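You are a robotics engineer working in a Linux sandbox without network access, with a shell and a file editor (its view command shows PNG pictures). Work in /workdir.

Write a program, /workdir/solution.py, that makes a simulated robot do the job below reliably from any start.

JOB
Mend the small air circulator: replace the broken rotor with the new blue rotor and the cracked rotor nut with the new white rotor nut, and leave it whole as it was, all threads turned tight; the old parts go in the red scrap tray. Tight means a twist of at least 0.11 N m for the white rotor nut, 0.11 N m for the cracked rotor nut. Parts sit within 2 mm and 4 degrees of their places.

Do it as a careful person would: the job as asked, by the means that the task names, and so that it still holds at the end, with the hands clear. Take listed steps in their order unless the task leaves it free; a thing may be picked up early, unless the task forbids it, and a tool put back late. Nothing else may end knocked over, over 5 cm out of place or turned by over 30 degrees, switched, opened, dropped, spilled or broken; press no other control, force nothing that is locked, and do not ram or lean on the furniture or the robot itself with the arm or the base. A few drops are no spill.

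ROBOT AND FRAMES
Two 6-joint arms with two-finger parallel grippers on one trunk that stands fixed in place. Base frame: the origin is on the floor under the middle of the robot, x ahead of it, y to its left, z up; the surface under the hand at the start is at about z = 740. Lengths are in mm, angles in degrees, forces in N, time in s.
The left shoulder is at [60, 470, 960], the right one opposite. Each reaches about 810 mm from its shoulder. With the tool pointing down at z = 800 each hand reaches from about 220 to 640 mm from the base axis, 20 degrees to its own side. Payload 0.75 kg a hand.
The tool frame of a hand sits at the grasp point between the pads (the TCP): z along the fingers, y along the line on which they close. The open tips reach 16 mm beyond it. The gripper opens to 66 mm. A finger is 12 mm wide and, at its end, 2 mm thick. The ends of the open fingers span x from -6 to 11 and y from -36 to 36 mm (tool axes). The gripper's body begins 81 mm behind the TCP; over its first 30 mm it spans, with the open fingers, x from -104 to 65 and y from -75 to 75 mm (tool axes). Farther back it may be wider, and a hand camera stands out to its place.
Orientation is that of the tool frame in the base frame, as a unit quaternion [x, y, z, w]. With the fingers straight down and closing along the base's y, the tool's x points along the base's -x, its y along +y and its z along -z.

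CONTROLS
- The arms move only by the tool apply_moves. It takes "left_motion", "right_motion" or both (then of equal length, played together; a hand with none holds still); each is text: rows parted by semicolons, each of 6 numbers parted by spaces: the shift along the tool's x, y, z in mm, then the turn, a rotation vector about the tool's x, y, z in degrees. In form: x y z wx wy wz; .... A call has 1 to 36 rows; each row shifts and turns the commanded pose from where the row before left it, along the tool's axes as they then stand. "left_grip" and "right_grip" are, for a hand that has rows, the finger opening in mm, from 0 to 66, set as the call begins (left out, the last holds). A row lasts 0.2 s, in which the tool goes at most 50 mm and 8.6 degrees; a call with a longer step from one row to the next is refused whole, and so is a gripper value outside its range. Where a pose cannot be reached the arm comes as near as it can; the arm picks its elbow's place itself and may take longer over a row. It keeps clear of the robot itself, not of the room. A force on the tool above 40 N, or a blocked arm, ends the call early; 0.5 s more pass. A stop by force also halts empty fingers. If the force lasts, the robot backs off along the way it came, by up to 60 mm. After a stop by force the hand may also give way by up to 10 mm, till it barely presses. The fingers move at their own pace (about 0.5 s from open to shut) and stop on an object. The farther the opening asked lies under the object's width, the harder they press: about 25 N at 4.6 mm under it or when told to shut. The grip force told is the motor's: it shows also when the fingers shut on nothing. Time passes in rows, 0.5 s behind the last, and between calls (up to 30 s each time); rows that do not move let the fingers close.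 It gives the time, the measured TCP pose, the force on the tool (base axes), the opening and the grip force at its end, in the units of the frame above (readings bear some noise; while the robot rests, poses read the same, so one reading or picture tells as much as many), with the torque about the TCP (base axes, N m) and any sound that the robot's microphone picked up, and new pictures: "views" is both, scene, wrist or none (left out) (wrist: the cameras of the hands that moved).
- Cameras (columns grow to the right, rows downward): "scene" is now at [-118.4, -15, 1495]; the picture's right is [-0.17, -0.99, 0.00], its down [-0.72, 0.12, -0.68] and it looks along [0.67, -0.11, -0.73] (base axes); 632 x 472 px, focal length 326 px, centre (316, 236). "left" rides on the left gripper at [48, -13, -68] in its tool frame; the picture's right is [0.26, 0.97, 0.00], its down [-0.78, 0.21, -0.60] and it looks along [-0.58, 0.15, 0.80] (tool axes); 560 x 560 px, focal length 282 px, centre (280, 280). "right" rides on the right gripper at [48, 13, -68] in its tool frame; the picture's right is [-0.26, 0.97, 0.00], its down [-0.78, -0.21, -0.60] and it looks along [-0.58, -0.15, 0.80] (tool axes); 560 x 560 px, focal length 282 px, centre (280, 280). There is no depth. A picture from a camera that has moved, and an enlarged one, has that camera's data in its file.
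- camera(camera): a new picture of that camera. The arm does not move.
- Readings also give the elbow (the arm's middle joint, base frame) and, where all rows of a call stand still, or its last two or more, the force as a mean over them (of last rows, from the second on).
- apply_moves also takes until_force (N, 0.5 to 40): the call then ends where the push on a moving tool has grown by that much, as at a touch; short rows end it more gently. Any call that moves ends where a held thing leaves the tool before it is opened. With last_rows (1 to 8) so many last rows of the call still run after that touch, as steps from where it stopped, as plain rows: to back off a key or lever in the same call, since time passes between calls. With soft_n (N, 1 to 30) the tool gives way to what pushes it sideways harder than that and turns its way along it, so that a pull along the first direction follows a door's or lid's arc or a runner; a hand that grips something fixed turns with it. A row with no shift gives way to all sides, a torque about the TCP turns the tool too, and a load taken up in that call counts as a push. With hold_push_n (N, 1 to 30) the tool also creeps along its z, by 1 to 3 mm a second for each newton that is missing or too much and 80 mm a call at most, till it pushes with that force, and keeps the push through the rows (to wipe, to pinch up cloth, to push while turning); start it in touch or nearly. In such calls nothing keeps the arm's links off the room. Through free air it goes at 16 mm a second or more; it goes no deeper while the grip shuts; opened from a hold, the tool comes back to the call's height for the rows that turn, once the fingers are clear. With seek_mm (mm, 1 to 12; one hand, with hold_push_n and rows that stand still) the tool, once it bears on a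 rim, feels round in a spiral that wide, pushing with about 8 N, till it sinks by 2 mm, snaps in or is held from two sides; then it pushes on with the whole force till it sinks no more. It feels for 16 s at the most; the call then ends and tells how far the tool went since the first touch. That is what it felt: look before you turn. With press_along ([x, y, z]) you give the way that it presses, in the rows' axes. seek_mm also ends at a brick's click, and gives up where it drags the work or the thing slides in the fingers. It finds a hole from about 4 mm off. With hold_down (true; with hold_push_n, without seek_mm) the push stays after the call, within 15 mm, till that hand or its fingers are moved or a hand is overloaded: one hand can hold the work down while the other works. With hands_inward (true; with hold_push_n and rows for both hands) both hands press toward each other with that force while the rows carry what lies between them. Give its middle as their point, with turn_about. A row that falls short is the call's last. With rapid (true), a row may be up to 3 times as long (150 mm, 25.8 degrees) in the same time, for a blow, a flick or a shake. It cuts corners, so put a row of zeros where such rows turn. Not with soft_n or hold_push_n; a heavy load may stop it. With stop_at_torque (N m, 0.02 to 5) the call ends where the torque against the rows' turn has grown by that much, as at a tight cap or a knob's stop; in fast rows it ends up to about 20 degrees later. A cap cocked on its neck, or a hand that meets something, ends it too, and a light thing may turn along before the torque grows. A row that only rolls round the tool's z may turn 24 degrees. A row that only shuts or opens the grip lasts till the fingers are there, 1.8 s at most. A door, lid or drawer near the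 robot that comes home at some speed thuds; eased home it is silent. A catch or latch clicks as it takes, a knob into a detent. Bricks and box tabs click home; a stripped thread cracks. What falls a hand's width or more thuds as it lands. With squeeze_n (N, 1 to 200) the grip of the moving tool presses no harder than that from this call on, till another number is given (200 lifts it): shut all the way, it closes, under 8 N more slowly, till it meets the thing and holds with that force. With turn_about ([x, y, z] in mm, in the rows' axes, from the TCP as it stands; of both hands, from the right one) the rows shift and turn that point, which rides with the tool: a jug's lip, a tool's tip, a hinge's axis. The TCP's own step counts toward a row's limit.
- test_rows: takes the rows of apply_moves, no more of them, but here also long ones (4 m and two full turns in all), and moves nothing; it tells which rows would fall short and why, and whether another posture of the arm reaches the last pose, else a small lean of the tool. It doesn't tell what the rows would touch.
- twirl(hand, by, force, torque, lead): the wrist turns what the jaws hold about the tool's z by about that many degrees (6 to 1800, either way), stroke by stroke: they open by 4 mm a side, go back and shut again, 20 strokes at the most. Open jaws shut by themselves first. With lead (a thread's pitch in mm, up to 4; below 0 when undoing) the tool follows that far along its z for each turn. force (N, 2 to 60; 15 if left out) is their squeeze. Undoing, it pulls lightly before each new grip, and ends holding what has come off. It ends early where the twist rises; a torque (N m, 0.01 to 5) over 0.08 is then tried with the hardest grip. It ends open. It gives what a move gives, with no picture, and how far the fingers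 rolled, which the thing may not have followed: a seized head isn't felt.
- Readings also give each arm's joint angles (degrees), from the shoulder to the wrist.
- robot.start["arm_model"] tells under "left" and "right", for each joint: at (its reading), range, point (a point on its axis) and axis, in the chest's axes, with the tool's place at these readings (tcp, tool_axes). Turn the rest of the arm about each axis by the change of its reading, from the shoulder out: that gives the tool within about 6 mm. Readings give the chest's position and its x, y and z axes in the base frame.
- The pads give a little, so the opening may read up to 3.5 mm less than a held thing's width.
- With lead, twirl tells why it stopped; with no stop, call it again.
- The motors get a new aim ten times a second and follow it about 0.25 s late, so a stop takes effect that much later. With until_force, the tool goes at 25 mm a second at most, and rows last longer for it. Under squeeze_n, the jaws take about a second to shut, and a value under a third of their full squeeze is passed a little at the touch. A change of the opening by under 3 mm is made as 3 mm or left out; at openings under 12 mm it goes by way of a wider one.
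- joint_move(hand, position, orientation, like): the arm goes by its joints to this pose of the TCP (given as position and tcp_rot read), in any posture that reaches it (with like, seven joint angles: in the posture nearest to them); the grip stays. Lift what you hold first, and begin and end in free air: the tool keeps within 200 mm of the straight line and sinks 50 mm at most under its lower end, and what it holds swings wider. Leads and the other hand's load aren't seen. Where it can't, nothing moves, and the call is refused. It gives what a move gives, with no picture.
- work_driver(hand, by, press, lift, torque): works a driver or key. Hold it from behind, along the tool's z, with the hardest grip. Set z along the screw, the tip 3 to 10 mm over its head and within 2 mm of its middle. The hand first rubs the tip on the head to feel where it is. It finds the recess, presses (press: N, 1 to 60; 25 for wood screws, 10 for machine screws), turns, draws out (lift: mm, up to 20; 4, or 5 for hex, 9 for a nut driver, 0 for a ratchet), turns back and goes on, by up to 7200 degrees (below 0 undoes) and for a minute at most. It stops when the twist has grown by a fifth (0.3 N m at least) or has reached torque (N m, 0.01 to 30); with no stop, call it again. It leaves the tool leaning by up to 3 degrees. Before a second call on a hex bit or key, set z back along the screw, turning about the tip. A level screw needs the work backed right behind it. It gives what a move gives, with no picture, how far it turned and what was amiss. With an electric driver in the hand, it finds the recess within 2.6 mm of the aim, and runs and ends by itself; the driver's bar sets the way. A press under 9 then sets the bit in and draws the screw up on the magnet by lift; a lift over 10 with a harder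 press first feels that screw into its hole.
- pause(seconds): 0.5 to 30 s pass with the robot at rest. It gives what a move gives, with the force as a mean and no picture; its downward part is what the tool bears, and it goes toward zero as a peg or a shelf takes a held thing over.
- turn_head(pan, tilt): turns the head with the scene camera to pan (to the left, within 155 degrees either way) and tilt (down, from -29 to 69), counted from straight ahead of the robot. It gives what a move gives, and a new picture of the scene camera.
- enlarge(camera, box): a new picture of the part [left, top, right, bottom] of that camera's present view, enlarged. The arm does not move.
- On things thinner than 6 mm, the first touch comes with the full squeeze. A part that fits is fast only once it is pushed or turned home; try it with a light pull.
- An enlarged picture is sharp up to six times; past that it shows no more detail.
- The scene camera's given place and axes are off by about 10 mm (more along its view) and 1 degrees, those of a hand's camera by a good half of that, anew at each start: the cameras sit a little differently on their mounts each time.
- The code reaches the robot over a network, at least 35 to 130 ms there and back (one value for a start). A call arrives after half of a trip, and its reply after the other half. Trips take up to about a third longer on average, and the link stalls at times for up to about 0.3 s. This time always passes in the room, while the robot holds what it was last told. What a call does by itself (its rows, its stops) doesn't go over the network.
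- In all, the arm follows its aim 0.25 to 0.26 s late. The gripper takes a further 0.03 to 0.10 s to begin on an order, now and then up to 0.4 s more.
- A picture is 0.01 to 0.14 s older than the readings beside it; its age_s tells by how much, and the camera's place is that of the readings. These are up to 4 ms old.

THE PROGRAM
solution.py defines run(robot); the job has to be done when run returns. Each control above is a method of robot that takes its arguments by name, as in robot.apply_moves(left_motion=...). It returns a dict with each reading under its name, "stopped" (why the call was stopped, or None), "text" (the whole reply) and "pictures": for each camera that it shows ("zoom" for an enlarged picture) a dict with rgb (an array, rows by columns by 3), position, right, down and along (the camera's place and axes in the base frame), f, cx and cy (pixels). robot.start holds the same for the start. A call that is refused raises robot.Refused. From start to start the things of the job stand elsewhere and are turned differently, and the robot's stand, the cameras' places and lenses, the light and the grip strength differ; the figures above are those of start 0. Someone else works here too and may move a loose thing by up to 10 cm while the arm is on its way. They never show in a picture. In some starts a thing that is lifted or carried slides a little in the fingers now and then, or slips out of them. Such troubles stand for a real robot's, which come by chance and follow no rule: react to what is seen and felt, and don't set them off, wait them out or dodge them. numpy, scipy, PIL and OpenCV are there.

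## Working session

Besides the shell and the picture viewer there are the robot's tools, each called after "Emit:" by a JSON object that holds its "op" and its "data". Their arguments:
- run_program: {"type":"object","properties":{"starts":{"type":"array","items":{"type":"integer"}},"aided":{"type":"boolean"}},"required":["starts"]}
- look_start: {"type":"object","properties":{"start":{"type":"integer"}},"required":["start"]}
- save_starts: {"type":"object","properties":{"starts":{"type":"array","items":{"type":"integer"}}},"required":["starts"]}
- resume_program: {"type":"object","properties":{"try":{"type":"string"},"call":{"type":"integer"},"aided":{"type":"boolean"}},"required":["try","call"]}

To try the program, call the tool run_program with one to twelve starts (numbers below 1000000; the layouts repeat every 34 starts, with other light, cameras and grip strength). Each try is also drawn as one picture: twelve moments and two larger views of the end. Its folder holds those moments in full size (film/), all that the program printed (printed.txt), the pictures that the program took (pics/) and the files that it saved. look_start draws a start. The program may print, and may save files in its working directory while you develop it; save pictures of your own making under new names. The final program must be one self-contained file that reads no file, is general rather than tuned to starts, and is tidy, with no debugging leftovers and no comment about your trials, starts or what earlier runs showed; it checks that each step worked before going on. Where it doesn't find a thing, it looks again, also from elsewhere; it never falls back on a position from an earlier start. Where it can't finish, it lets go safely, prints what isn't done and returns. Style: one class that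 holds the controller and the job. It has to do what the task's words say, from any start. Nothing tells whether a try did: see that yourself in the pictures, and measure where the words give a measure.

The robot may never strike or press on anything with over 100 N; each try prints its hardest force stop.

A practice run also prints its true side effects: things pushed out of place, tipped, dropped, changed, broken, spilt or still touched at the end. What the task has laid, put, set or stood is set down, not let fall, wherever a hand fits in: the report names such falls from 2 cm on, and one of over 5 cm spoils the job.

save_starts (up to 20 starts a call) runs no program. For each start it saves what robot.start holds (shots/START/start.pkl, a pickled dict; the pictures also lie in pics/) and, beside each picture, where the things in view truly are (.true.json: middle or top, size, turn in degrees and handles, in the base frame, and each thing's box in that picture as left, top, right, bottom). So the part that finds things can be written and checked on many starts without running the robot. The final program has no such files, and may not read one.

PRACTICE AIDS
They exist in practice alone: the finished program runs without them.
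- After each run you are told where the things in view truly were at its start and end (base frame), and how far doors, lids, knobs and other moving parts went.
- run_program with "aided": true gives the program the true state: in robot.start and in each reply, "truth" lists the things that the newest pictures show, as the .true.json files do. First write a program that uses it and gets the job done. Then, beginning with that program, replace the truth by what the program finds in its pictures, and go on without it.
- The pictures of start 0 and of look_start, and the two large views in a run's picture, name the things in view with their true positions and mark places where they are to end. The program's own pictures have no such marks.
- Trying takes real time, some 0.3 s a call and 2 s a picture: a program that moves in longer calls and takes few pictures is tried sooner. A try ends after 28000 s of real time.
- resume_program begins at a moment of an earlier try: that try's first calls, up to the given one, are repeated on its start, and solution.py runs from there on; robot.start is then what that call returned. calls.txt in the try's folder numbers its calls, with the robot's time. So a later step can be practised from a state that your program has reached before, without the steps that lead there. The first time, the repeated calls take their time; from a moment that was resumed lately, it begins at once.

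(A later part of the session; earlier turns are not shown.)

```bash
cd /workdir && cat src/vision.py
```

```text
    # ------------------------------------------------------------------ seeing

    def picture(self, camera, box=None):
        """A new white-balanced picture, in which the board's grey is about one."""
        if box is None:
            shot = self.call("camera", camera=camera)["pictures"][camera]
        else:
            shot = self.call("enlarge", camera=camera, box=[int(v) for v in box])["pictures"]["zoom"]
        return self.develop(camera, shot)

    def develop(self, camera, shot):
        image = cv2.GaussianBlur(shot["rgb"].astype(np.float32), (0, 0), 0.7)
        if camera not in self.greys:
            pixels = image[::4, ::4].reshape(-1, 3)
            level = pixels.mean(1)
            pixels = pixels[(level > 60) & (level < 215)]
            tint = np.ptp(pixels, axis=1) / pixels.mean(1)
            self.greys[camera] = np.median(pixels[tint <= np.percentile(tint, 30)], axis=0)
        axes = Rotation.from_matrix(np.transpose([shot["right"], shot["down"], shot["along"]])).as_matrix()
        return SimpleNamespace(image=image / self.greys[camera], focal=shot["f"], camera=camera,
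                               centre=np.array([shot["cx"], shot["cy"]]), size=np.array(image.shape[1::-1]),
                               pose=frame(shot["position"] - self.origin, axes),
                               hidden=np.zeros(image.shape[:2], np.uint8))

    def hide(self, view, points):
        """Leave out of the view all that lies behind the hull of these points, given in the camera's frame."""
        points = np.c_[points[:, :2], np.maximum(points[:, 2], 5)]
        cv2.fillConvexPoly(view.hidden, cv2.convexHull(self.project(view, points).astype(np.int32)), 1)

    def look(self, arm, place=None):
        """A picture from the hand's camera, with its calibrated pose; round a given place, enlarged twice."""
        box = None
        if place is not None:
            ray = carry(inv(self.tool(arm) @ self.lens(arm, arm.fit)), place)
            middle = np.clip(ray[:2] / max(ray[2], 1) * 282 + 280, 140, 420).round()
            box = np.r_[middle - 140, middle + 140]
        return self.place_view(arm, self.picture(arm.name, box))

    def overview(self):
        """A picture of the whole work place from the head's camera, with its calibrated pose."""
        view = self.picture("scene", [96, 71, 536, 401])
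        view.pose = view.pose @ self.head_error
        self.take_grey(view)
        return view

    def place_view(self, arm, view):
        lens = self.lens(arm, arm.fit)
        view.pose, view.q, view.hidden = self.tool(arm) @ lens, arm.q, 0 * view.hidden
        for side in (1, -1):
            self.hide(view, carry(inv(lens), (FINGER_HULL + [0, arm.gap / 2, 0]) * [1, side, 1]))
        return view

    @staticmethod
    def project(view, points):
        """Pixels for points given in the camera's frame."""
        return points[..., :2] / np.maximum(points[..., 2:], 1) * view.focal + view.centre

    @staticmethod
    def sample(image, pixels):
        pixels = np.clip(pixels - 0.5, -9, 9999).astype(np.float32)
        colours = cv2.remap(image, pixels, None, cv2.INTER_LINEAR, borderMode=cv2.BORDER_REPLICATE)
        return np.dstack([colours, np.log((colours[..., 0] + 0.08) / (colours[..., 1] + 0.08))])

    def shown(self, view, pixels):
        """Which pixels lie in the picture and clear of the fingers."""
        inside = ((pixels > 3) & (pixels < view.size - 3)).all(-1)
        index = np.clip(pixels, 0, view.size - 1).astype(int)
        return inside & (view.hidden[index[..., 1], index[..., 0]] == 0)

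    def take_grey(self, view):
        """Renew the white balance from the bare board, wherever the view shows enough of it."""
        x, y = np.meshgrid(np.arange(-165, 130, 8.0), np.arange(-290, 260, 8.0))
        pixels = self.project(view, carry(inv(view.pose), np.dstack([x, y, 0 * x])))
        colours = self.sample(view.image, pixels)[self.shown(view, pixels) & (np.hypot(x, y) > 130), :3]
        tints = np.log(colours + 0.02) - np.log(colours + 0.02).mean(1, keepdims=True)
        colours = colours[(np.abs(tints).max(1) < 0.2) & (colours.mean(1) > 0.5) & (colours.mean(1) < 1.5)]
        if len(colours) > 150:
            grey = np.median(colours, axis=0)
            self.greys[view.camera] = self.greys[view.camera] * grey
            view.image = view.image / grey

    def level_view(self, view, centre, span, cell):
        """The view laid on a level grid around the centre: its colours, which of them are shown, and their places."""
        steps = np.arange(-int(span / cell), int(span / cell) + 1) * cell
        x, y = np.meshgrid(steps, steps)
        places = np.dstack([x, y, 0 * x]) + centre
        pixels = self.project(view, carry(inv(view.pose), places))
        return self.sample(view.image, pixels), self.shown(view, pixels), places

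    def blob_map(self, view, colour, centre, radius, span, cell):
        """How well a level disc of this colour and size stands out, on a grid around the centre."""
        margin = int(3 * radius / cell)
        colours, shown, places = self.level_view(view, centre, span + margin * cell, cell)
        score = shown * (cv2.GaussianBlur(colours @ colour, (0, 0), 0.55 * radius / cell)
                         - cv2.GaussianBlur(colours @ colour, (0, 0), 1.4 * radius / cell))
        return score[margin:-margin, margin:-margin], places[margin:-margin, margin:-margin]

    def tint_map(self, view, thing, centre, span):
        """How well a patch of the thing's tint stands out, however it may lie, on a grid around the centre."""
        colours, shown, places = self.level_view(view, centre + 0.7 * thing.height * UP, span, 2)
        red, green, blue = np.log(colours[..., :3] + 0.08).transpose(2, 0, 1)
        misses = np.dstack([red - green, blue - green, 0.6 * green]) - thing.tint
        likeness = np.exp(-(misses ** 2).sum(-1) / 0.03)
        return (cv2.GaussianBlur(likeness * shown, (0, 0), thing.patch / 4)
                - cv2.GaussianBlur(likeness, (0, 0), thing.patch)), places

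    def scan(self, view, thing, pose, span, turns):
        """Try a thing's outline at shifts and turns round a pose. Gives the best score and its pose."""
        steps = np.arange(-(span // thing.pitch), span // thing.pitch + 1) * thing.pitch
        shifts = np.array([[x, y, 0] for x in steps for y in steps])
        best = (-1, pose)
        for turn in turns:
            turned = pose @ upright(0, turn)
            outline = placed(turned, thing.outline(carry(inv(turned), view.pose[:3, 3])))
            outline = outline[::len(outline) // 100 + 1]
            inner, outer = (self.project(view, carry(inv(view.pose), shifts[:, None] + outline[:, :3] + side))
                            for side in (-thing.pitch * outline[:, 6:9], thing.pitch * outline[:, 6:9]))
            drops = contrast(self.sample(view.image, inner), self.sample(view.image, outer), outline[:, 9:])
            scores = (np.clip(drops / 0.25, -0.3, 1) * self.shown(view, inner) * self.shown(view, outer)).mean(1)
            scores -= abs(turn) * 2e-4
            if scores.max() > best[0]:
                best = (scores.max(), shifted(turned, shifts[scores.argmax()]))
        return best

    def find_edges(self, view, relative, outline, reach):
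        """Search across each point of the outline for the place where its colour ends."""
        points = carry(relative, outline[:, :3])
        pixels = self.project(view, points)
        tangents, outs = (self.project(view, points + 0.01 * outline[:, k:k + 3] @ relative[:3, :3].T) - pixels
                          for k in (3, 6))
        normals = np.c_[-tangents[:, 1], tangents[:, 0]] / (norm(tangents, axis=1)[:, None] + 1e-12)
        normals *= np.sign((outs * normals).sum(1))[:, None]
        offsets = np.arange(-reach - 3, reach + 3.01, 0.5)
        colours = self.sample(view.image, pixels[:, None] + normals[:, None] * offsets[:, None])
        drops = contrast(colours[:, 3:-9], colours[:, 9:-3], outline[:, None, 9:])
        falls = contrast(colours[:, :-2], colours[:, 2:], outline[:, None, 9:])
        best = (drops * (1 - 0.3 * (offsets[6:-6] / reach) ** 2)).argmax(1)
        window = best[:, None] + np.arange(2, 11)
        weights = np.maximum(np.take_along_axis(falls, window - 1, 1), 0) ** 2 + 1e-12
        found = pixels + normals * ((weights * offsets[window]).sum(1) / weights.sum(1))[:, None]
        visible = self.shown(view, pixels) & (points[:, 2] > 15)
        return found, normals, visible, visible & (drops.max(1) > 0.07) & self.shown(view, found)

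    def match(self, view, relative, shape, spread, reach, start=None, grain=1):
        """Fit a shape's pose in the camera's frame to the edges in the view.

        The spread (deviations or a covariance, in the shape's frame) tells how sure the given pose is;
        reach and grain, in pixels, how far off its edges may lie at first and in the end.
        """
        prior = inv(spread if np.ndim(spread) == 2 else np.diag(np.square(spread)))
        step = np.zeros(6) if start is None else start
        reaches = [max(grain + 1, reach * 0.65 ** k) for k in range(int(np.log(max(reach / 2, 1)) / 0.43) + 3)]
        for reach in reaches:
            outline = shape(inv(relative @ nudge(step))[:3, 3])
            found, normals, visible, good = self.find_edges(view, relative @ nudge(step), outline, reach)

            def misses(x):
                pixels = self.project(view, carry(relative @ nudge(x), outline[good, :3]))
                return ((pixels - found[good]) * normals[good]).sum(1)

            scale = max(grain / 2, reach / 5)
            for _ in range(4):
                miss, jacobian = slopes(misses, step)
                weights = 1 / (scale ** 2 + miss ** 2) / 3
                information = jacobian.T @ (jacobian * weights[:, None])
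                step = step - np.linalg.solve(information + prior, jacobian.T @ (weights * miss) + prior @ step)
        pose = relative @ nudge(step)
        miss, jacobian = slopes(lambda x: misses(step_of(nudge(step) @ nudge(x))), np.zeros(6))
        weights = 1 / (scale ** 2 + miss ** 2) / 3
        hits = int((np.abs(miss) < grain).sum())
        return SimpleNamespace(pose=pose, hits=hits, share=hits / max(visible.sum(), 1), odds=step @ prior @ step,
                               information=jacobian.T @ (jacobian * weights[:, None]),
                               gradient=jacobian.T @ (weights * miss))

    # ------------------------------------------------------------------ calibrating

    def seen_from(self, arm, q, fit):
        """The work frame in the camera's frame; without joint angles, the tool's frame in it."""
        lens = self.lens(arm, fit)
        return inv(lens if q is None else self.tool(arm, q, fit) @ lens)

    def expected(self, arm, q):
        """What seen_from gives with the present calibration, and the covariance of that."""
        relative = self.seen_from(arm, q, arm.fit)
        jacobian = slopes(lambda fit: step_of(inv(relative) @ self.seen_from(arm, q, fit)), arm.fit)[1]
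        return relative, jacobian @ arm.doubt @ jacobian.T + self.view_noise(relative, q)

    @staticmethod
    def view_noise(relative, q):
        """The scatter that no calibration explains, as a covariance in the seen frame."""
        if q is None:
            return np.diag(np.square([0.4, 0.4, 0.4, 0.4, 0.4, 0.4]))
        ahead = relative.copy()
        ahead[2, 3] -= 80
        jacobian = slopes(lambda x: step_of(inv(ahead) @ nudge(x) @ ahead), np.zeros(6))[1]
        return jacobian @ np.diag(VIEW_NOISE ** 2) @ jacobian.T

    def learn(self, arm, q, result):
        """Add a matched view to the arm's calibration, and fit the calibration to all views."""
        damping = inv(np.eye(6) + result.information @ self.view_noise(result.pose, q))
        arm.views.append((q, inv(result.pose), damping @ result.information, damping @ result.gradient))
        for _ in range(2):
            information, gradient = np.diag(FIT_SPREAD ** -2), arm.fit / FIT_SPREAD ** 2
            for q, back, weight, pull in arm.views:
                miss, jacobian = slopes(lambda fit: step_of(back @ self.seen_from(arm, q, fit)), arm.fit)
                information = information + jacobian.T @ weight @ jacobian
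                gradient = gradient + jacobian.T @ (weight @ miss + pull)
            arm.doubt = inv(information)
            arm.fit = arm.fit - arm.doubt @ gradient

    def sight_fingers(self, arm, view):
        """Find the camera's place on the hand from the outline of the open fingers. Tells whether it did."""
        outline = np.vstack([
            edge(*(ends + [0, arm.gap / 2, 0]) * [1, side, 1], np.multiply(out, [1, side, 1]), DARK, count)
            for ends, out, count in zip(FINGER_EDGES, ([1, 1, 0], [0, -1, 1], [-1, -1, 0]), (20, 6, 30))
            for side in (1, -1)])
        shade = SimpleNamespace(**vars(view))
        shade.image, shade.hidden = np.clip(view.image, 0.35, 0.8), 0 * view.hidden
        relative, spread = self.expected(arm, None)
        result = max((self.match(shade, relative, lambda eye: outline, spread, reach) for reach in (60, 35, 15)),
                     key=lambda result: result.hits - 2 * result.odds)
        if result.share > 0.75:
            self.learn(arm, None, result)
            self.place_view(arm, view)
        return result.share > 0.75

    def sight_scene(self, arm, view, share):
        """Match the closed fan and the board in a view from the hand, and learn from it if this share of them fits."""
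        relative, spread = self.expected(arm, view.q)
        view.pose = inv(relative)
        marks = self.scene_outline(view.pose[:3, 3])[::5, :3]
        marks = marks[self.shown(view, self.project(view, carry(relative, marks)))]
        if len(marks) < 6:
            return False
        jacobian = slopes(lambda x: self.project(view, carry(relative @ nudge(x), marks)).ravel(), np.zeros(6))[1]
        blur = np.sqrt(np.percentile(((jacobian @ spread) * jacobian).sum(1), 80))
        start = self.first_guess(view, relative, spread) if blur > 3 and len(arm.views) < 3 else None
        result = self.match(view, relative, self.scene_outline, 2 * spread, np.clip(3 * blur, 5, 12), start)
        if result.hits < 40 or result.share < share or result.odds > 25:
            return False
        self.learn(arm, view.q, result)
        return True

    @staticmethod
    def scene_outline(eye):
        """The edges of the board, the empty pin holders and the closed fan."""
        (x0, y0), (x1, y1) = BOARD
        rim = ring(104.2 * UP, 82, WHITE, 120)
        return np.vstack([
            edge([x1, y0, 0], [x1, y1, 0], [1, 0, 0], DARK, 75), edge([x0, y0, 0], [x1, y0, 0], [0, -1, 0], DARK, 33),
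            edge([x0, y1, 0], [x1, y1, 0], [0, 1, 0], DARK, 33), rim[np.abs(rim[:, 0]) > 14],
            far_side(ring(134.2 * UP, 20.9, TEAL, 48), eye),
            *[ring(holder + 12 * UP, 3.3, DARK, 24) for holder in HOLDERS],
            *[rectangle(holder + 12 * UP, (11.06, 11.06), ORANGE + WHITE, 10) for holder in HOLDERS],
            *[far_side(ring(lug + 115.9 * UP, 8.5, ORANGE, 32), eye) for lug in LUGS]])

    def first_guess(self, view, relative, spread):
        """A first step toward the fan's pose in the view, from the coloured hub and pins."""
        marks, pixels = [], []
        for colour, centre, radius in self.coloured_marks():
            score, places = self.blob_map(view, colour, centre, radius, 55, 1.5)
            best = np.unravel_index(score.argmax(), score.shape)
            if score[best] > 0.12:
                marks.append(centre)
                pixels.append(self.project(view, carry(relative, places[best])))
        step = np.zeros(6)
        for scale in (40, 20, 10, 5, 3, 3) if marks else ():
            miss, jacobian = slopes(
                lambda x: (self.project(view, carry(relative @ nudge(x), marks)) - pixels).ravel(), step)
            weights = np.repeat(1 / (1 + (norm(miss.reshape(-1, 2), axis=1) / scale) ** 2), 2) / 9
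            step = step - np.linalg.solve(jacobian.T @ (jacobian * weights[:, None]) + inv(spread),
                                          jacobian.T @ (weights * miss) + inv(spread) @ step)
        return step

    @staticmethod
    def coloured_marks():
        return [(TEAL, 133 * UP, 21)] + [(ORANGE, lug + 114 * UP, 9) for lug in LUGS]

    def find_fan(self):
        """Find the fan with the head's camera and put the work frame there."""
        self.call("turn_head", pan=-8, tilt=50)
        view = self.picture("scene", [96, 71, 536, 401])
        middle = np.array([480, -130, BOARD_HEIGHT]) - self.origin
        maps = [self.blob_map(view, colour, centre + middle, radius, 280, 3)
                for colour, centre, radius in self.coloured_marks()]
        score = np.prod([np.clip(score, 0, 0.4) for score, _ in maps], axis=0)
        best = np.unravel_index(score.argmax(), score.shape)
        if score[best] < 0.08 ** 3:
            raise Setback("the fan isn't seen")
        shift = maps[0][1][best] * [1, 1, 0]
        self.origin, view.pose = self.origin + shift, shifted(view.pose, -shift)
        result = self.match(view, inv(view.pose), self.scene_outline, [6, 6, 12, 1.2, 1.2, 1.2], 10)
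        if result.share < 0.4:
            raise Setback("the fan's board isn't seen")
        self.head_error = inv(result.pose @ view.pose)

    def calibrate(self, arm, outlooks):
        """Look at the scene from these outlooks; a doubtful view waits till the clear ones have been learnt."""
        doubtful, fingers = [], False
        for place, turn, lean, distance in outlooks:
            self.travel(arm, self.outlook(arm, place, turn, lean, distance), grip=66)
            view = self.look(arm, place if distance < 80 else None)
            if distance >= 80:
                self.take_grey(view)
                fingers = fingers or self.sight_fingers(arm, view)
            if not self.sight_scene(arm, view, 0.72):
                doubtful.append(view)
        if not fingers or sum(not self.sight_scene(arm, view, 0.5) for view in doubtful) > 0.4 * len(outlooks):
            arm.fit, arm.doubt, arm.views = np.zeros(18), np.diag(FIT_SPREAD ** 2), []
            raise Setback("the %s hand's camera doesn't see the fan as expected" % arm.name)

    def outlook(self, arm, place, turn, lean, distance):
        """A pose that points at the place from a distance, drawn back and leaning as far as the reach needs."""
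        azimuth = self.azimuth(arm, place)
        for extra in range(60):
            pose = aim(place - 3 * extra * along(azimuth), azimuth + turn, lean + extra / 2) @ frame(-distance * UP)
            if self.joints_for(arm, pose) is not None:
                break
        return pose
```

```bash
cd /workdir && cat src/parts.py
```

```text
    # ------------------------------------------------------------------ the things

    @staticmethod
    def make_thing(name, outline, pitch, state="fixed", seat=None, level=0, turns=(0,), grain=1.0, **sizes):
        """A thing that can be found by its outline, searched in steps of its pitch and at these turns.

        A loose thing also has a radius, a height, and a tint (log of red and of blue over green, and of brightness)
        on a patch of some radius. A part has the width and height of its grip, a seat in the fan,
        the height over that seat at which it enters it, and how far in it must be to have found its way.
        """
        return SimpleNamespace(name=name, outline=outline, pitch=pitch, state=state, seat=seat, level=level,
                               turns=turns, grain=grain, pose=frame(level * UP), proud=0, refuted=[],
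                               seen=state != "missing", shaken=False, **sizes)

    def make_parts(self):
        make = self.make_thing
        nut = dict(pitch=2.5, seat=100 * UP, grain=3, radius=14, height=18, width=24.2, grip=5, entry=10, bite=1.8,
                   pinch=0, patch=12)
        rotor = dict(pitch=4, seat=72 * UP, turns=range(-36, 36, 6), radius=63, height=28, width=30.8, grip=18,
                     entry=38, bite=4, pinch=1.5, patch=40)
        self.fan = make("fan", self.fan_outline, 2, radius=101)
        self.rim = make("fan's rim", self.round_outline, 2, radius=101)
        self.lugs = make("lugs", self.lug_outline, 1.5)
        self.tray = make("scrap tray", tray_outline, 8, "missing", turns=range(-90, 90, 6), grain=2.5, radius=85,
                         height=8, patch=90, tint=(0.65, -0.09, -0.07))
        self.pins = [make("guard pin", partial(silhouette, PIN, RED), 1.5, "fitted", lug + 93 * UP, grain=1.5,
                          radius=9, height=25, width=14.3, grip=16.5, entry=11, bite=7, pinch=0.5, latched=True,
                          patch=8, tint=(0.44, -0.63, 0.1))
                     for lug in LUGS]
        self.guard = make("guard", self.guard_outline, 3, "fitted", 94 * UP, turns=range(-90, 90, 3),
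                          radius=101, height=42, width=40.7, grip=33, entry=7, bite=4.2, pinch=1.5,
                          patch=24, tint=(-0.36, 0, 0))
        self.old_nut = make("cracked rotor nut", lambda eye: self.nut_outline(self.old_nut, RED, eye), state="fitted",
                            tint=(0.35, -0.32, -0.17), **nut)
        self.new_nut = make("white rotor nut", lambda eye: self.nut_outline(self.new_nut, WHITE, eye), state="missing",
                            tint=(0.02, -0.05, 0.41), **nut)
        self.old_rotor = make("broken rotor", partial(rotor_outline, YELLOW), state="fitted", tint=(0.12, -0.46, 0.2), **rotor)
        self.new_rotor = make("blue rotor", partial(rotor_outline, BLUE), state="missing", tint=(-0.37, 0.27, 0.15), **rotor)
        self.parts = [*self.pins, self.guard, self.old_nut, self.old_rotor, self.new_nut, self.new_rotor]
        self.follow_fan()

    def fan_outline(self, eye):
        if self.guard.state != "fitted":
            return np.vstack([rim_outline(100, 2.9, 102), ring(100 * UP, 74.9, DARK, 60)])
        rows = rim_outline(104.2, 3.35)
        for pin, lug in zip(self.pins, LUGS):
            if pin.state == "fitted":
                head = far_side(ring(lug + 115.9 * UP, 8.5, ORANGE, 40), eye)
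                rows = np.vstack([rows[norm((rows[:, :3] - lug)[:, :2], axis=1) > 13], head])
        return rows

    def round_outline(self, eye):
        """What the fan shows at any turn."""
        if self.guard.state != "fitted":
            return np.vstack([ring(100 * UP, 82, WHITE, 120), ring(100 * UP, 74.9, DARK, 60)])
        return np.vstack([ring(104.2 * UP, 82, WHITE, 120), far_side(ring(134.2 * UP, 20.9, TEAL, 48), eye)])

    def lug_outline(self, eye):
        rows = self.fan_outline(eye)
        return rows[norm(rows[:, :2], axis=1) > 83]

    def guard_outline(self, eye):
        """The hub, and for the turn the pins: they hang straight in the held guard, but may lean in one that lies."""
        held = self.guard.state == "held"
        rows = [far_side(ring(40.2 * UP, 20.9, TEAL, 60 if held else 180), eye)]
        rim = rim_outline(10.2, 3.35)
        for pin, lug in zip(self.pins, LUGS):
            if pin.state == "fitted":
                foot = lug - 0.8 * held * UP
                rows.append(placed(frame(foot), silhouette(PIN[3:], RED, eye - foot))[::1 if held else 2])
                rim = rim[norm((rim[:, :3] - lug)[:, :2], axis=1) > 13]
        return np.vstack(rows + [rim] * held)

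    @staticmethod
    def nut_outline(nut, colour, eye):
        """In the hand's shade a nut's own colour doesn't stand out."""
        return silhouette(NUT, ANY if nut.state == "held" else colour, eye)

    def seat_of(self, part):
        return carry(self.fan.pose, part.seat)

    def host_of(self, part):
        """What to look at for a part's seat: off the shaft, the fan's turn matters too."""
        return self.fan if part in self.pins else self.rim

    def follow_fan(self):
        for part in self.parts:
            if part.state == "fitted":
                part.pose, part.level = self.fan.pose @ frame(part.seat + part.proud * UP), part.seat[2] + part.proud

    def locate(self, view, thing, span):
        """Measure a standing thing within span of where it is believed to be. Tells whether it is there."""
        body = self.fan if thing is self.rim else thing
        pose = upright(np.r_[body.pose[:2, 3], body.level], turn_of(body.pose))
        pose = self.scan(view, thing, pose, span, thing.turns)[1]
        relative = inv(view.pose) @ pose
        distance = norm(carry(relative, thing.outline(inv(relative)[:3, 3])[:, :3]), axis=1).mean()
        doubt = 8 if thing.shaken else 1 if view.camera == "right" else 3
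        turn = 4 if len(thing.turns) > 1 else 1.5 if thing is self.fan else 0.01
        result = self.match(view, relative, thing.outline, [4, 4, 0.8 * doubt, 0.3 * doubt, 0.3 * doubt, turn],
                            max(4, 1.5 * thing.pitch * view.focal / distance), grain=thing.grain)
        found = result.hits >= 15 and result.share > 0.55 and result.odds < 25
        if found:
            body.pose = view.pose @ result.pose
        if body is self.fan:
            self.follow_fan()
        return found

    def sight(self, arm, thing, span=10):
        """Take a picture from the hand and locate the thing in it."""
        view = self.look(arm, thing.pose[:3, 3] + 10 * UP if thing.radius < 20 else None)
        if arm.held:
            relative = inv(self.lens(arm, arm.fit)) @ arm.held.in_hand
            self.hide(view, carry(relative, arm.held.outline(inv(relative)[:3, 3])[:, :3]))
        return self.locate(view, thing, span)

    def confirm(self, arm, thing, span=14):
        if not self.sight(arm, thing, span):
            raise Setback("the %s isn't seen where it should be" % thing.name)

    def survey(self):
        """Measure the fan from above its middle: its place by the rim, then its turn by the lugs."""
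        arm, fan = self.right, self.fan
        self.park(self.left)
        for _ in range(4):
            heading = turn_of(fan.pose)
            pose = aim(fan.pose[:3, 3] + 8 * along(heading), heading)
            self.travel(arm, self.raised(arm, pose, 175 if self.guard.state == "fitted" else 158), grip=66)
            view = self.look(arm)
            if self.locate(view, self.rim, 60):
                score, fan.pose = self.scan(view, self.lugs, fan.pose, 0, np.arange(-60, 110) - heading)
                if score > (0.35 if abs(turn_of(fan.pose) - heading) < 4 else 0.7) and self.locate(view, fan, 2):
                    return
        raise Setback("the fan isn't seen where it should be")

    def measure_hold(self, arm):
        """Measure how the held part sits in the fingers. Tells whether it was seen."""
        part = arm.held
        view = self.look(arm, carry(self.tool(arm), self.pinch(part)) if part.radius < 20 else None)
        pinch = inv(part.in_hand) @ frame(self.pinch(part))
        jacobian = slopes(lambda x: step_of(pinch @ nudge(x) @ inv(pinch)), np.zeros(6))[1]
        spread = jacobian @ np.diag(np.square([2, 0.5, 2, 0.7, 3, 3 if part.radius > 20 else 1])) @ jacobian.T
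        relative = inv(self.lens(arm, arm.fit)) @ part.in_hand
        starts = [(2, 0), (5, 0), (10, 0)] + [(4, turn) for turn in (-3, 3) if part is self.guard]
        result = max((self.match(view, relative, part.outline, spread * reach / 2, reach * view.focal / 110,
                                 np.eye(6)[5] * turn, part.grain) for reach, turn in starts),
                     key=lambda result: result.hits - result.odds)
        seen = result.hits >= 15 and result.share > 0.6
        if seen:
            part.in_hand = self.lens(arm, arm.fit) @ result.pose
        return seen

    def lose(self, arm):
        """The held part is gone from the fingers: expect it straight below."""
        part, arm.held = arm.held, None
        pose = self.tool(arm) @ part.in_hand
        part.state = "fitted" if norm(self.seat_of(part)[:2] - pose[:2, 3]) < 8 else "missing"
        part.pose, part.shaken = upright(pose[:3, 3] * [1, 1, 0], turn_of(pose)), True
        part.proud = THREAD_LENGTH * (part in (self.old_nut, self.new_nut))
        self.follow_fan()
        raise Setback("the %s slipped out of the fingers" % part.name)

    def search(self, thing):
        """Look for a missing thing with the head and from a hand where it last was; then from the hands all over."""
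        places = [thing.pose[:3, 3] * [1, 1, 0]] if thing.seen else []
        if len(thing.refuted) > 1:
            places += [np.array([20.0, y, 0]) for y in (-380, -130, 100, 330)]
        views = []
        for place in places:
            for arm in sorted(self.arms, key=lambda arm: norm(place - self.mount(arm)[:3, 3])):
                if arm.views and not arm.held:
                    self.park(self.other(arm))
                    self.travel(arm, self.outlook(arm, place, 0, 0, 220), grip=66)
                    views.append(self.look(arm))
                    break
        for arm in self.arms:
            self.park(arm)
        score, place, view = max((self.likeliest(view, thing) for view in views + [self.overview()]),
                                 key=lambda find: find[0])
        if score < 0.15:
            thing.refuted.append(self.fan.pose[:2, 3])
            raise Setback("the %s isn't seen" % thing.name)
        thing.state, thing.level, thing.seen = "loose", self.floor(place), True
        guess = upright(np.r_[place, thing.level], turn_of(thing.pose))
        score, pose = self.scan(view, thing, guess, thing.patch, thing.turns)
        thing.pose = pose if score > 0.3 else guess

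    def likeliest(self, view, thing):
        """The best score for the thing's tint in the view, with its place and the view."""
        for x, y, radius, top in self.bulk(thing):
            hull = np.vstack([ring([x, y, 0], 0.8 * radius, ANY), ring([x, y, top], radius + 2, ANY)])
            self.hide(view, carry(inv(view.pose), hull[:, :3]))
        score, places = self.tint_map(view, thing, -30 * along(90), 560)
        places = places[..., :2]
        on_board = ((BOARD[0] + 12 < places) & (places < BOARD[1] - 12)).all(-1)
        near = thing.seen & (norm(places - thing.pose[:2, 3], axis=-1) < 130)
        score *= (np.abs(places[..., 0]) < 220) * (0.2 + 0.4 * near + 0.4 * (on_board | (thing is self.guard)))
        for place in thing.refuted[1:]:
            score *= norm(places - place, axis=-1) > 15
        best = np.unravel_index(score.argmax(), score.shape)
        return score[best] / (1 if thing.seen else 0.6), places[best], view

    def floor(self, place):
        """The height of the tray's floor at this place, or the board's, or that of the table beside it."""
        if self.tray.seen and self.beside_tray(place) < 0:
            return TRAY_FLOOR
        return 0 if (BOARD[0] < place[:2]).all() and (place[:2] < BOARD[1]).all() else GUARD_REST[2]

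    def beside_tray(self, place):
        """How far a place lies outside the tray's rim."""
        return (np.abs(carry(inv(self.tray.pose), np.r_[place[:2], 0])[:2]) - TRAY).max()

    # ------------------------------------------------------------------ planning

    @staticmethod
    def pinch(part):
        """The point between the pads that lies on the held part's axis."""
        return np.array([part.pinch, 0, 11.0])

    def grip_pose(self, part, place, heading, lean, roll=0):
        """The tool's pose for holding the part upright with its foot at the place."""
        height = part.grip + 8 * np.sin(np.radians(lean)) + 5 * np.cos(np.radians(lean))
        return aim(place + height * UP, heading, lean) @ upright(0, -roll) @ frame(-self.pinch(part))

    @staticmethod
    def carry_pose(part, target, heading):
        """The tool's pose that stands the held part at the target; without a heading, turned like it, too."""
        tool = inv(part.in_hand)
        if heading is None:
            return target @ tool
        return upright(target[:3, 3], heading + 90 - bearing(tool[:3, 1])) @ tool

    def bulk(self, but):
        """Upright cylinders round all that stands about, but for one part."""
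        rows = [np.c_[carry(self.fan.pose, FAN_BULK[:, :3] * [1, 1, 0])[:, :2], FAN_BULK[:, 2:]],
                [[x, y, 16, 12] for x, y, _ in HOLDERS]]
        rows += [[[*part.pose[:2, 3], part.radius, part.level + part.height]] for part in self.parts
                 if part is not but and (part.state == "loose" or part.state == "fitted" == self.guard.state)]
        return np.vstack(rows)

    def clearance(self, arm, part, pose):
        """How far the open hand keeps from the tray's rim and from all else at this pose."""
        fingers = mirrored(FINGER_CORNERS + [0, part.width / 2 + 7, 0])
        points = carry(pose, np.vstack([fingers, mirrored(BODY_CORNERS), carry(arm.lens, CAMERA_CORNERS)]))
        bulk = self.bulk(part)
        beside = norm(points[:, None, :2] - bulk[:, :2], axis=2) - bulk[:, 2]
        return min(points[len(fingers):, 2].min() - 27, np.maximum(beside - 2, points[:, 2:] - bulk[:, 3]).min())

    def heading_for(self, arm, part, place, lean):
        """The most fitting heading at which the arm can hold the part at this place and above it, or None."""
        best = self.azimuth(arm, place)
        if part is self.guard:
            turn = turn_of(self.fan.pose) if place[2] > 50 else turn_of(part.pose) * (part.state == "loose")
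            headings = [turn + GUARD_HEADING]
        elif part in self.pins and place[2] > 50:
            headings = np.linspace(turn_of(self.fan.pose), best, 5)
        else:
            headings = best + np.array(sorted(range(-120, 121, 15), key=abs))
        poses = [self.grip_pose(part, place, heading, lean) for heading in headings]
        rooms = [10 if place[2] > 50 else min(self.clearance(arm, part, pose), 10) for pose in poses]
        for k in sorted(range(len(poses)), key=lambda k: 0.4 * k - rooms[k]):
            if rooms[k] > 3 and all(self.joints_for(arm, shifted(poses[k], lift * UP), 10) is not None
                                    for lift in (part.entry + 26, 0)):
                return headings[k]
        return None

    def plan(self, arm, part, places, leans=range(0, 51, 5)):
        """The least lean at which the arm can hold the part at all these places, with a heading for each."""
        for lean in leans:
            headings = [self.heading_for(arm, part, place, lean) for place in places]
            if None not in headings:
                return SimpleNamespace(lean=lean, headings=headings)
        return None

    def least_lean(self, part, heading, spare=4):
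        """How far the right hand must lean to reach a part on the fan at this heading, with some reach to spare."""
        for lean in range(45):
            pose = self.grip_pose(part, part.pose[:3, 3] + 8 * UP, heading, lean)
            if self.joints_for(self.right, pose, spare) is not None:
                break
        return lean

    def free_spot(self, part, arms):
        """A free spot on the board that these arms reach, with the fingers as upright as may be."""
        bulk = self.bulk(part)
        spots = [np.array([x, y, 0.0]) for x in range(-160, -50, 10) for y in range(-100, 300, 10)]
        spots.sort(key=lambda spot: max(norm(spot - self.mount(arm)[:3, 3]) for arm in arms))
        for margin, leans in ((20, (0, 10)), (20, (20,)), (10, (0, 10, 20, 30, 40))):
            for spot in spots:
                room = min((norm(bulk[:, :2] - spot[:2], axis=1) - bulk[:, 2]).min(), self.beside_tray(spot))
                if room > part.radius + margin and all(
                        self.plan(arm, part, [spot], [part.lean] if arm.held is part else leans) for arm in arms):
                    return spot
        raise Setback("there is no room to set the %s down" % part.name)
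```

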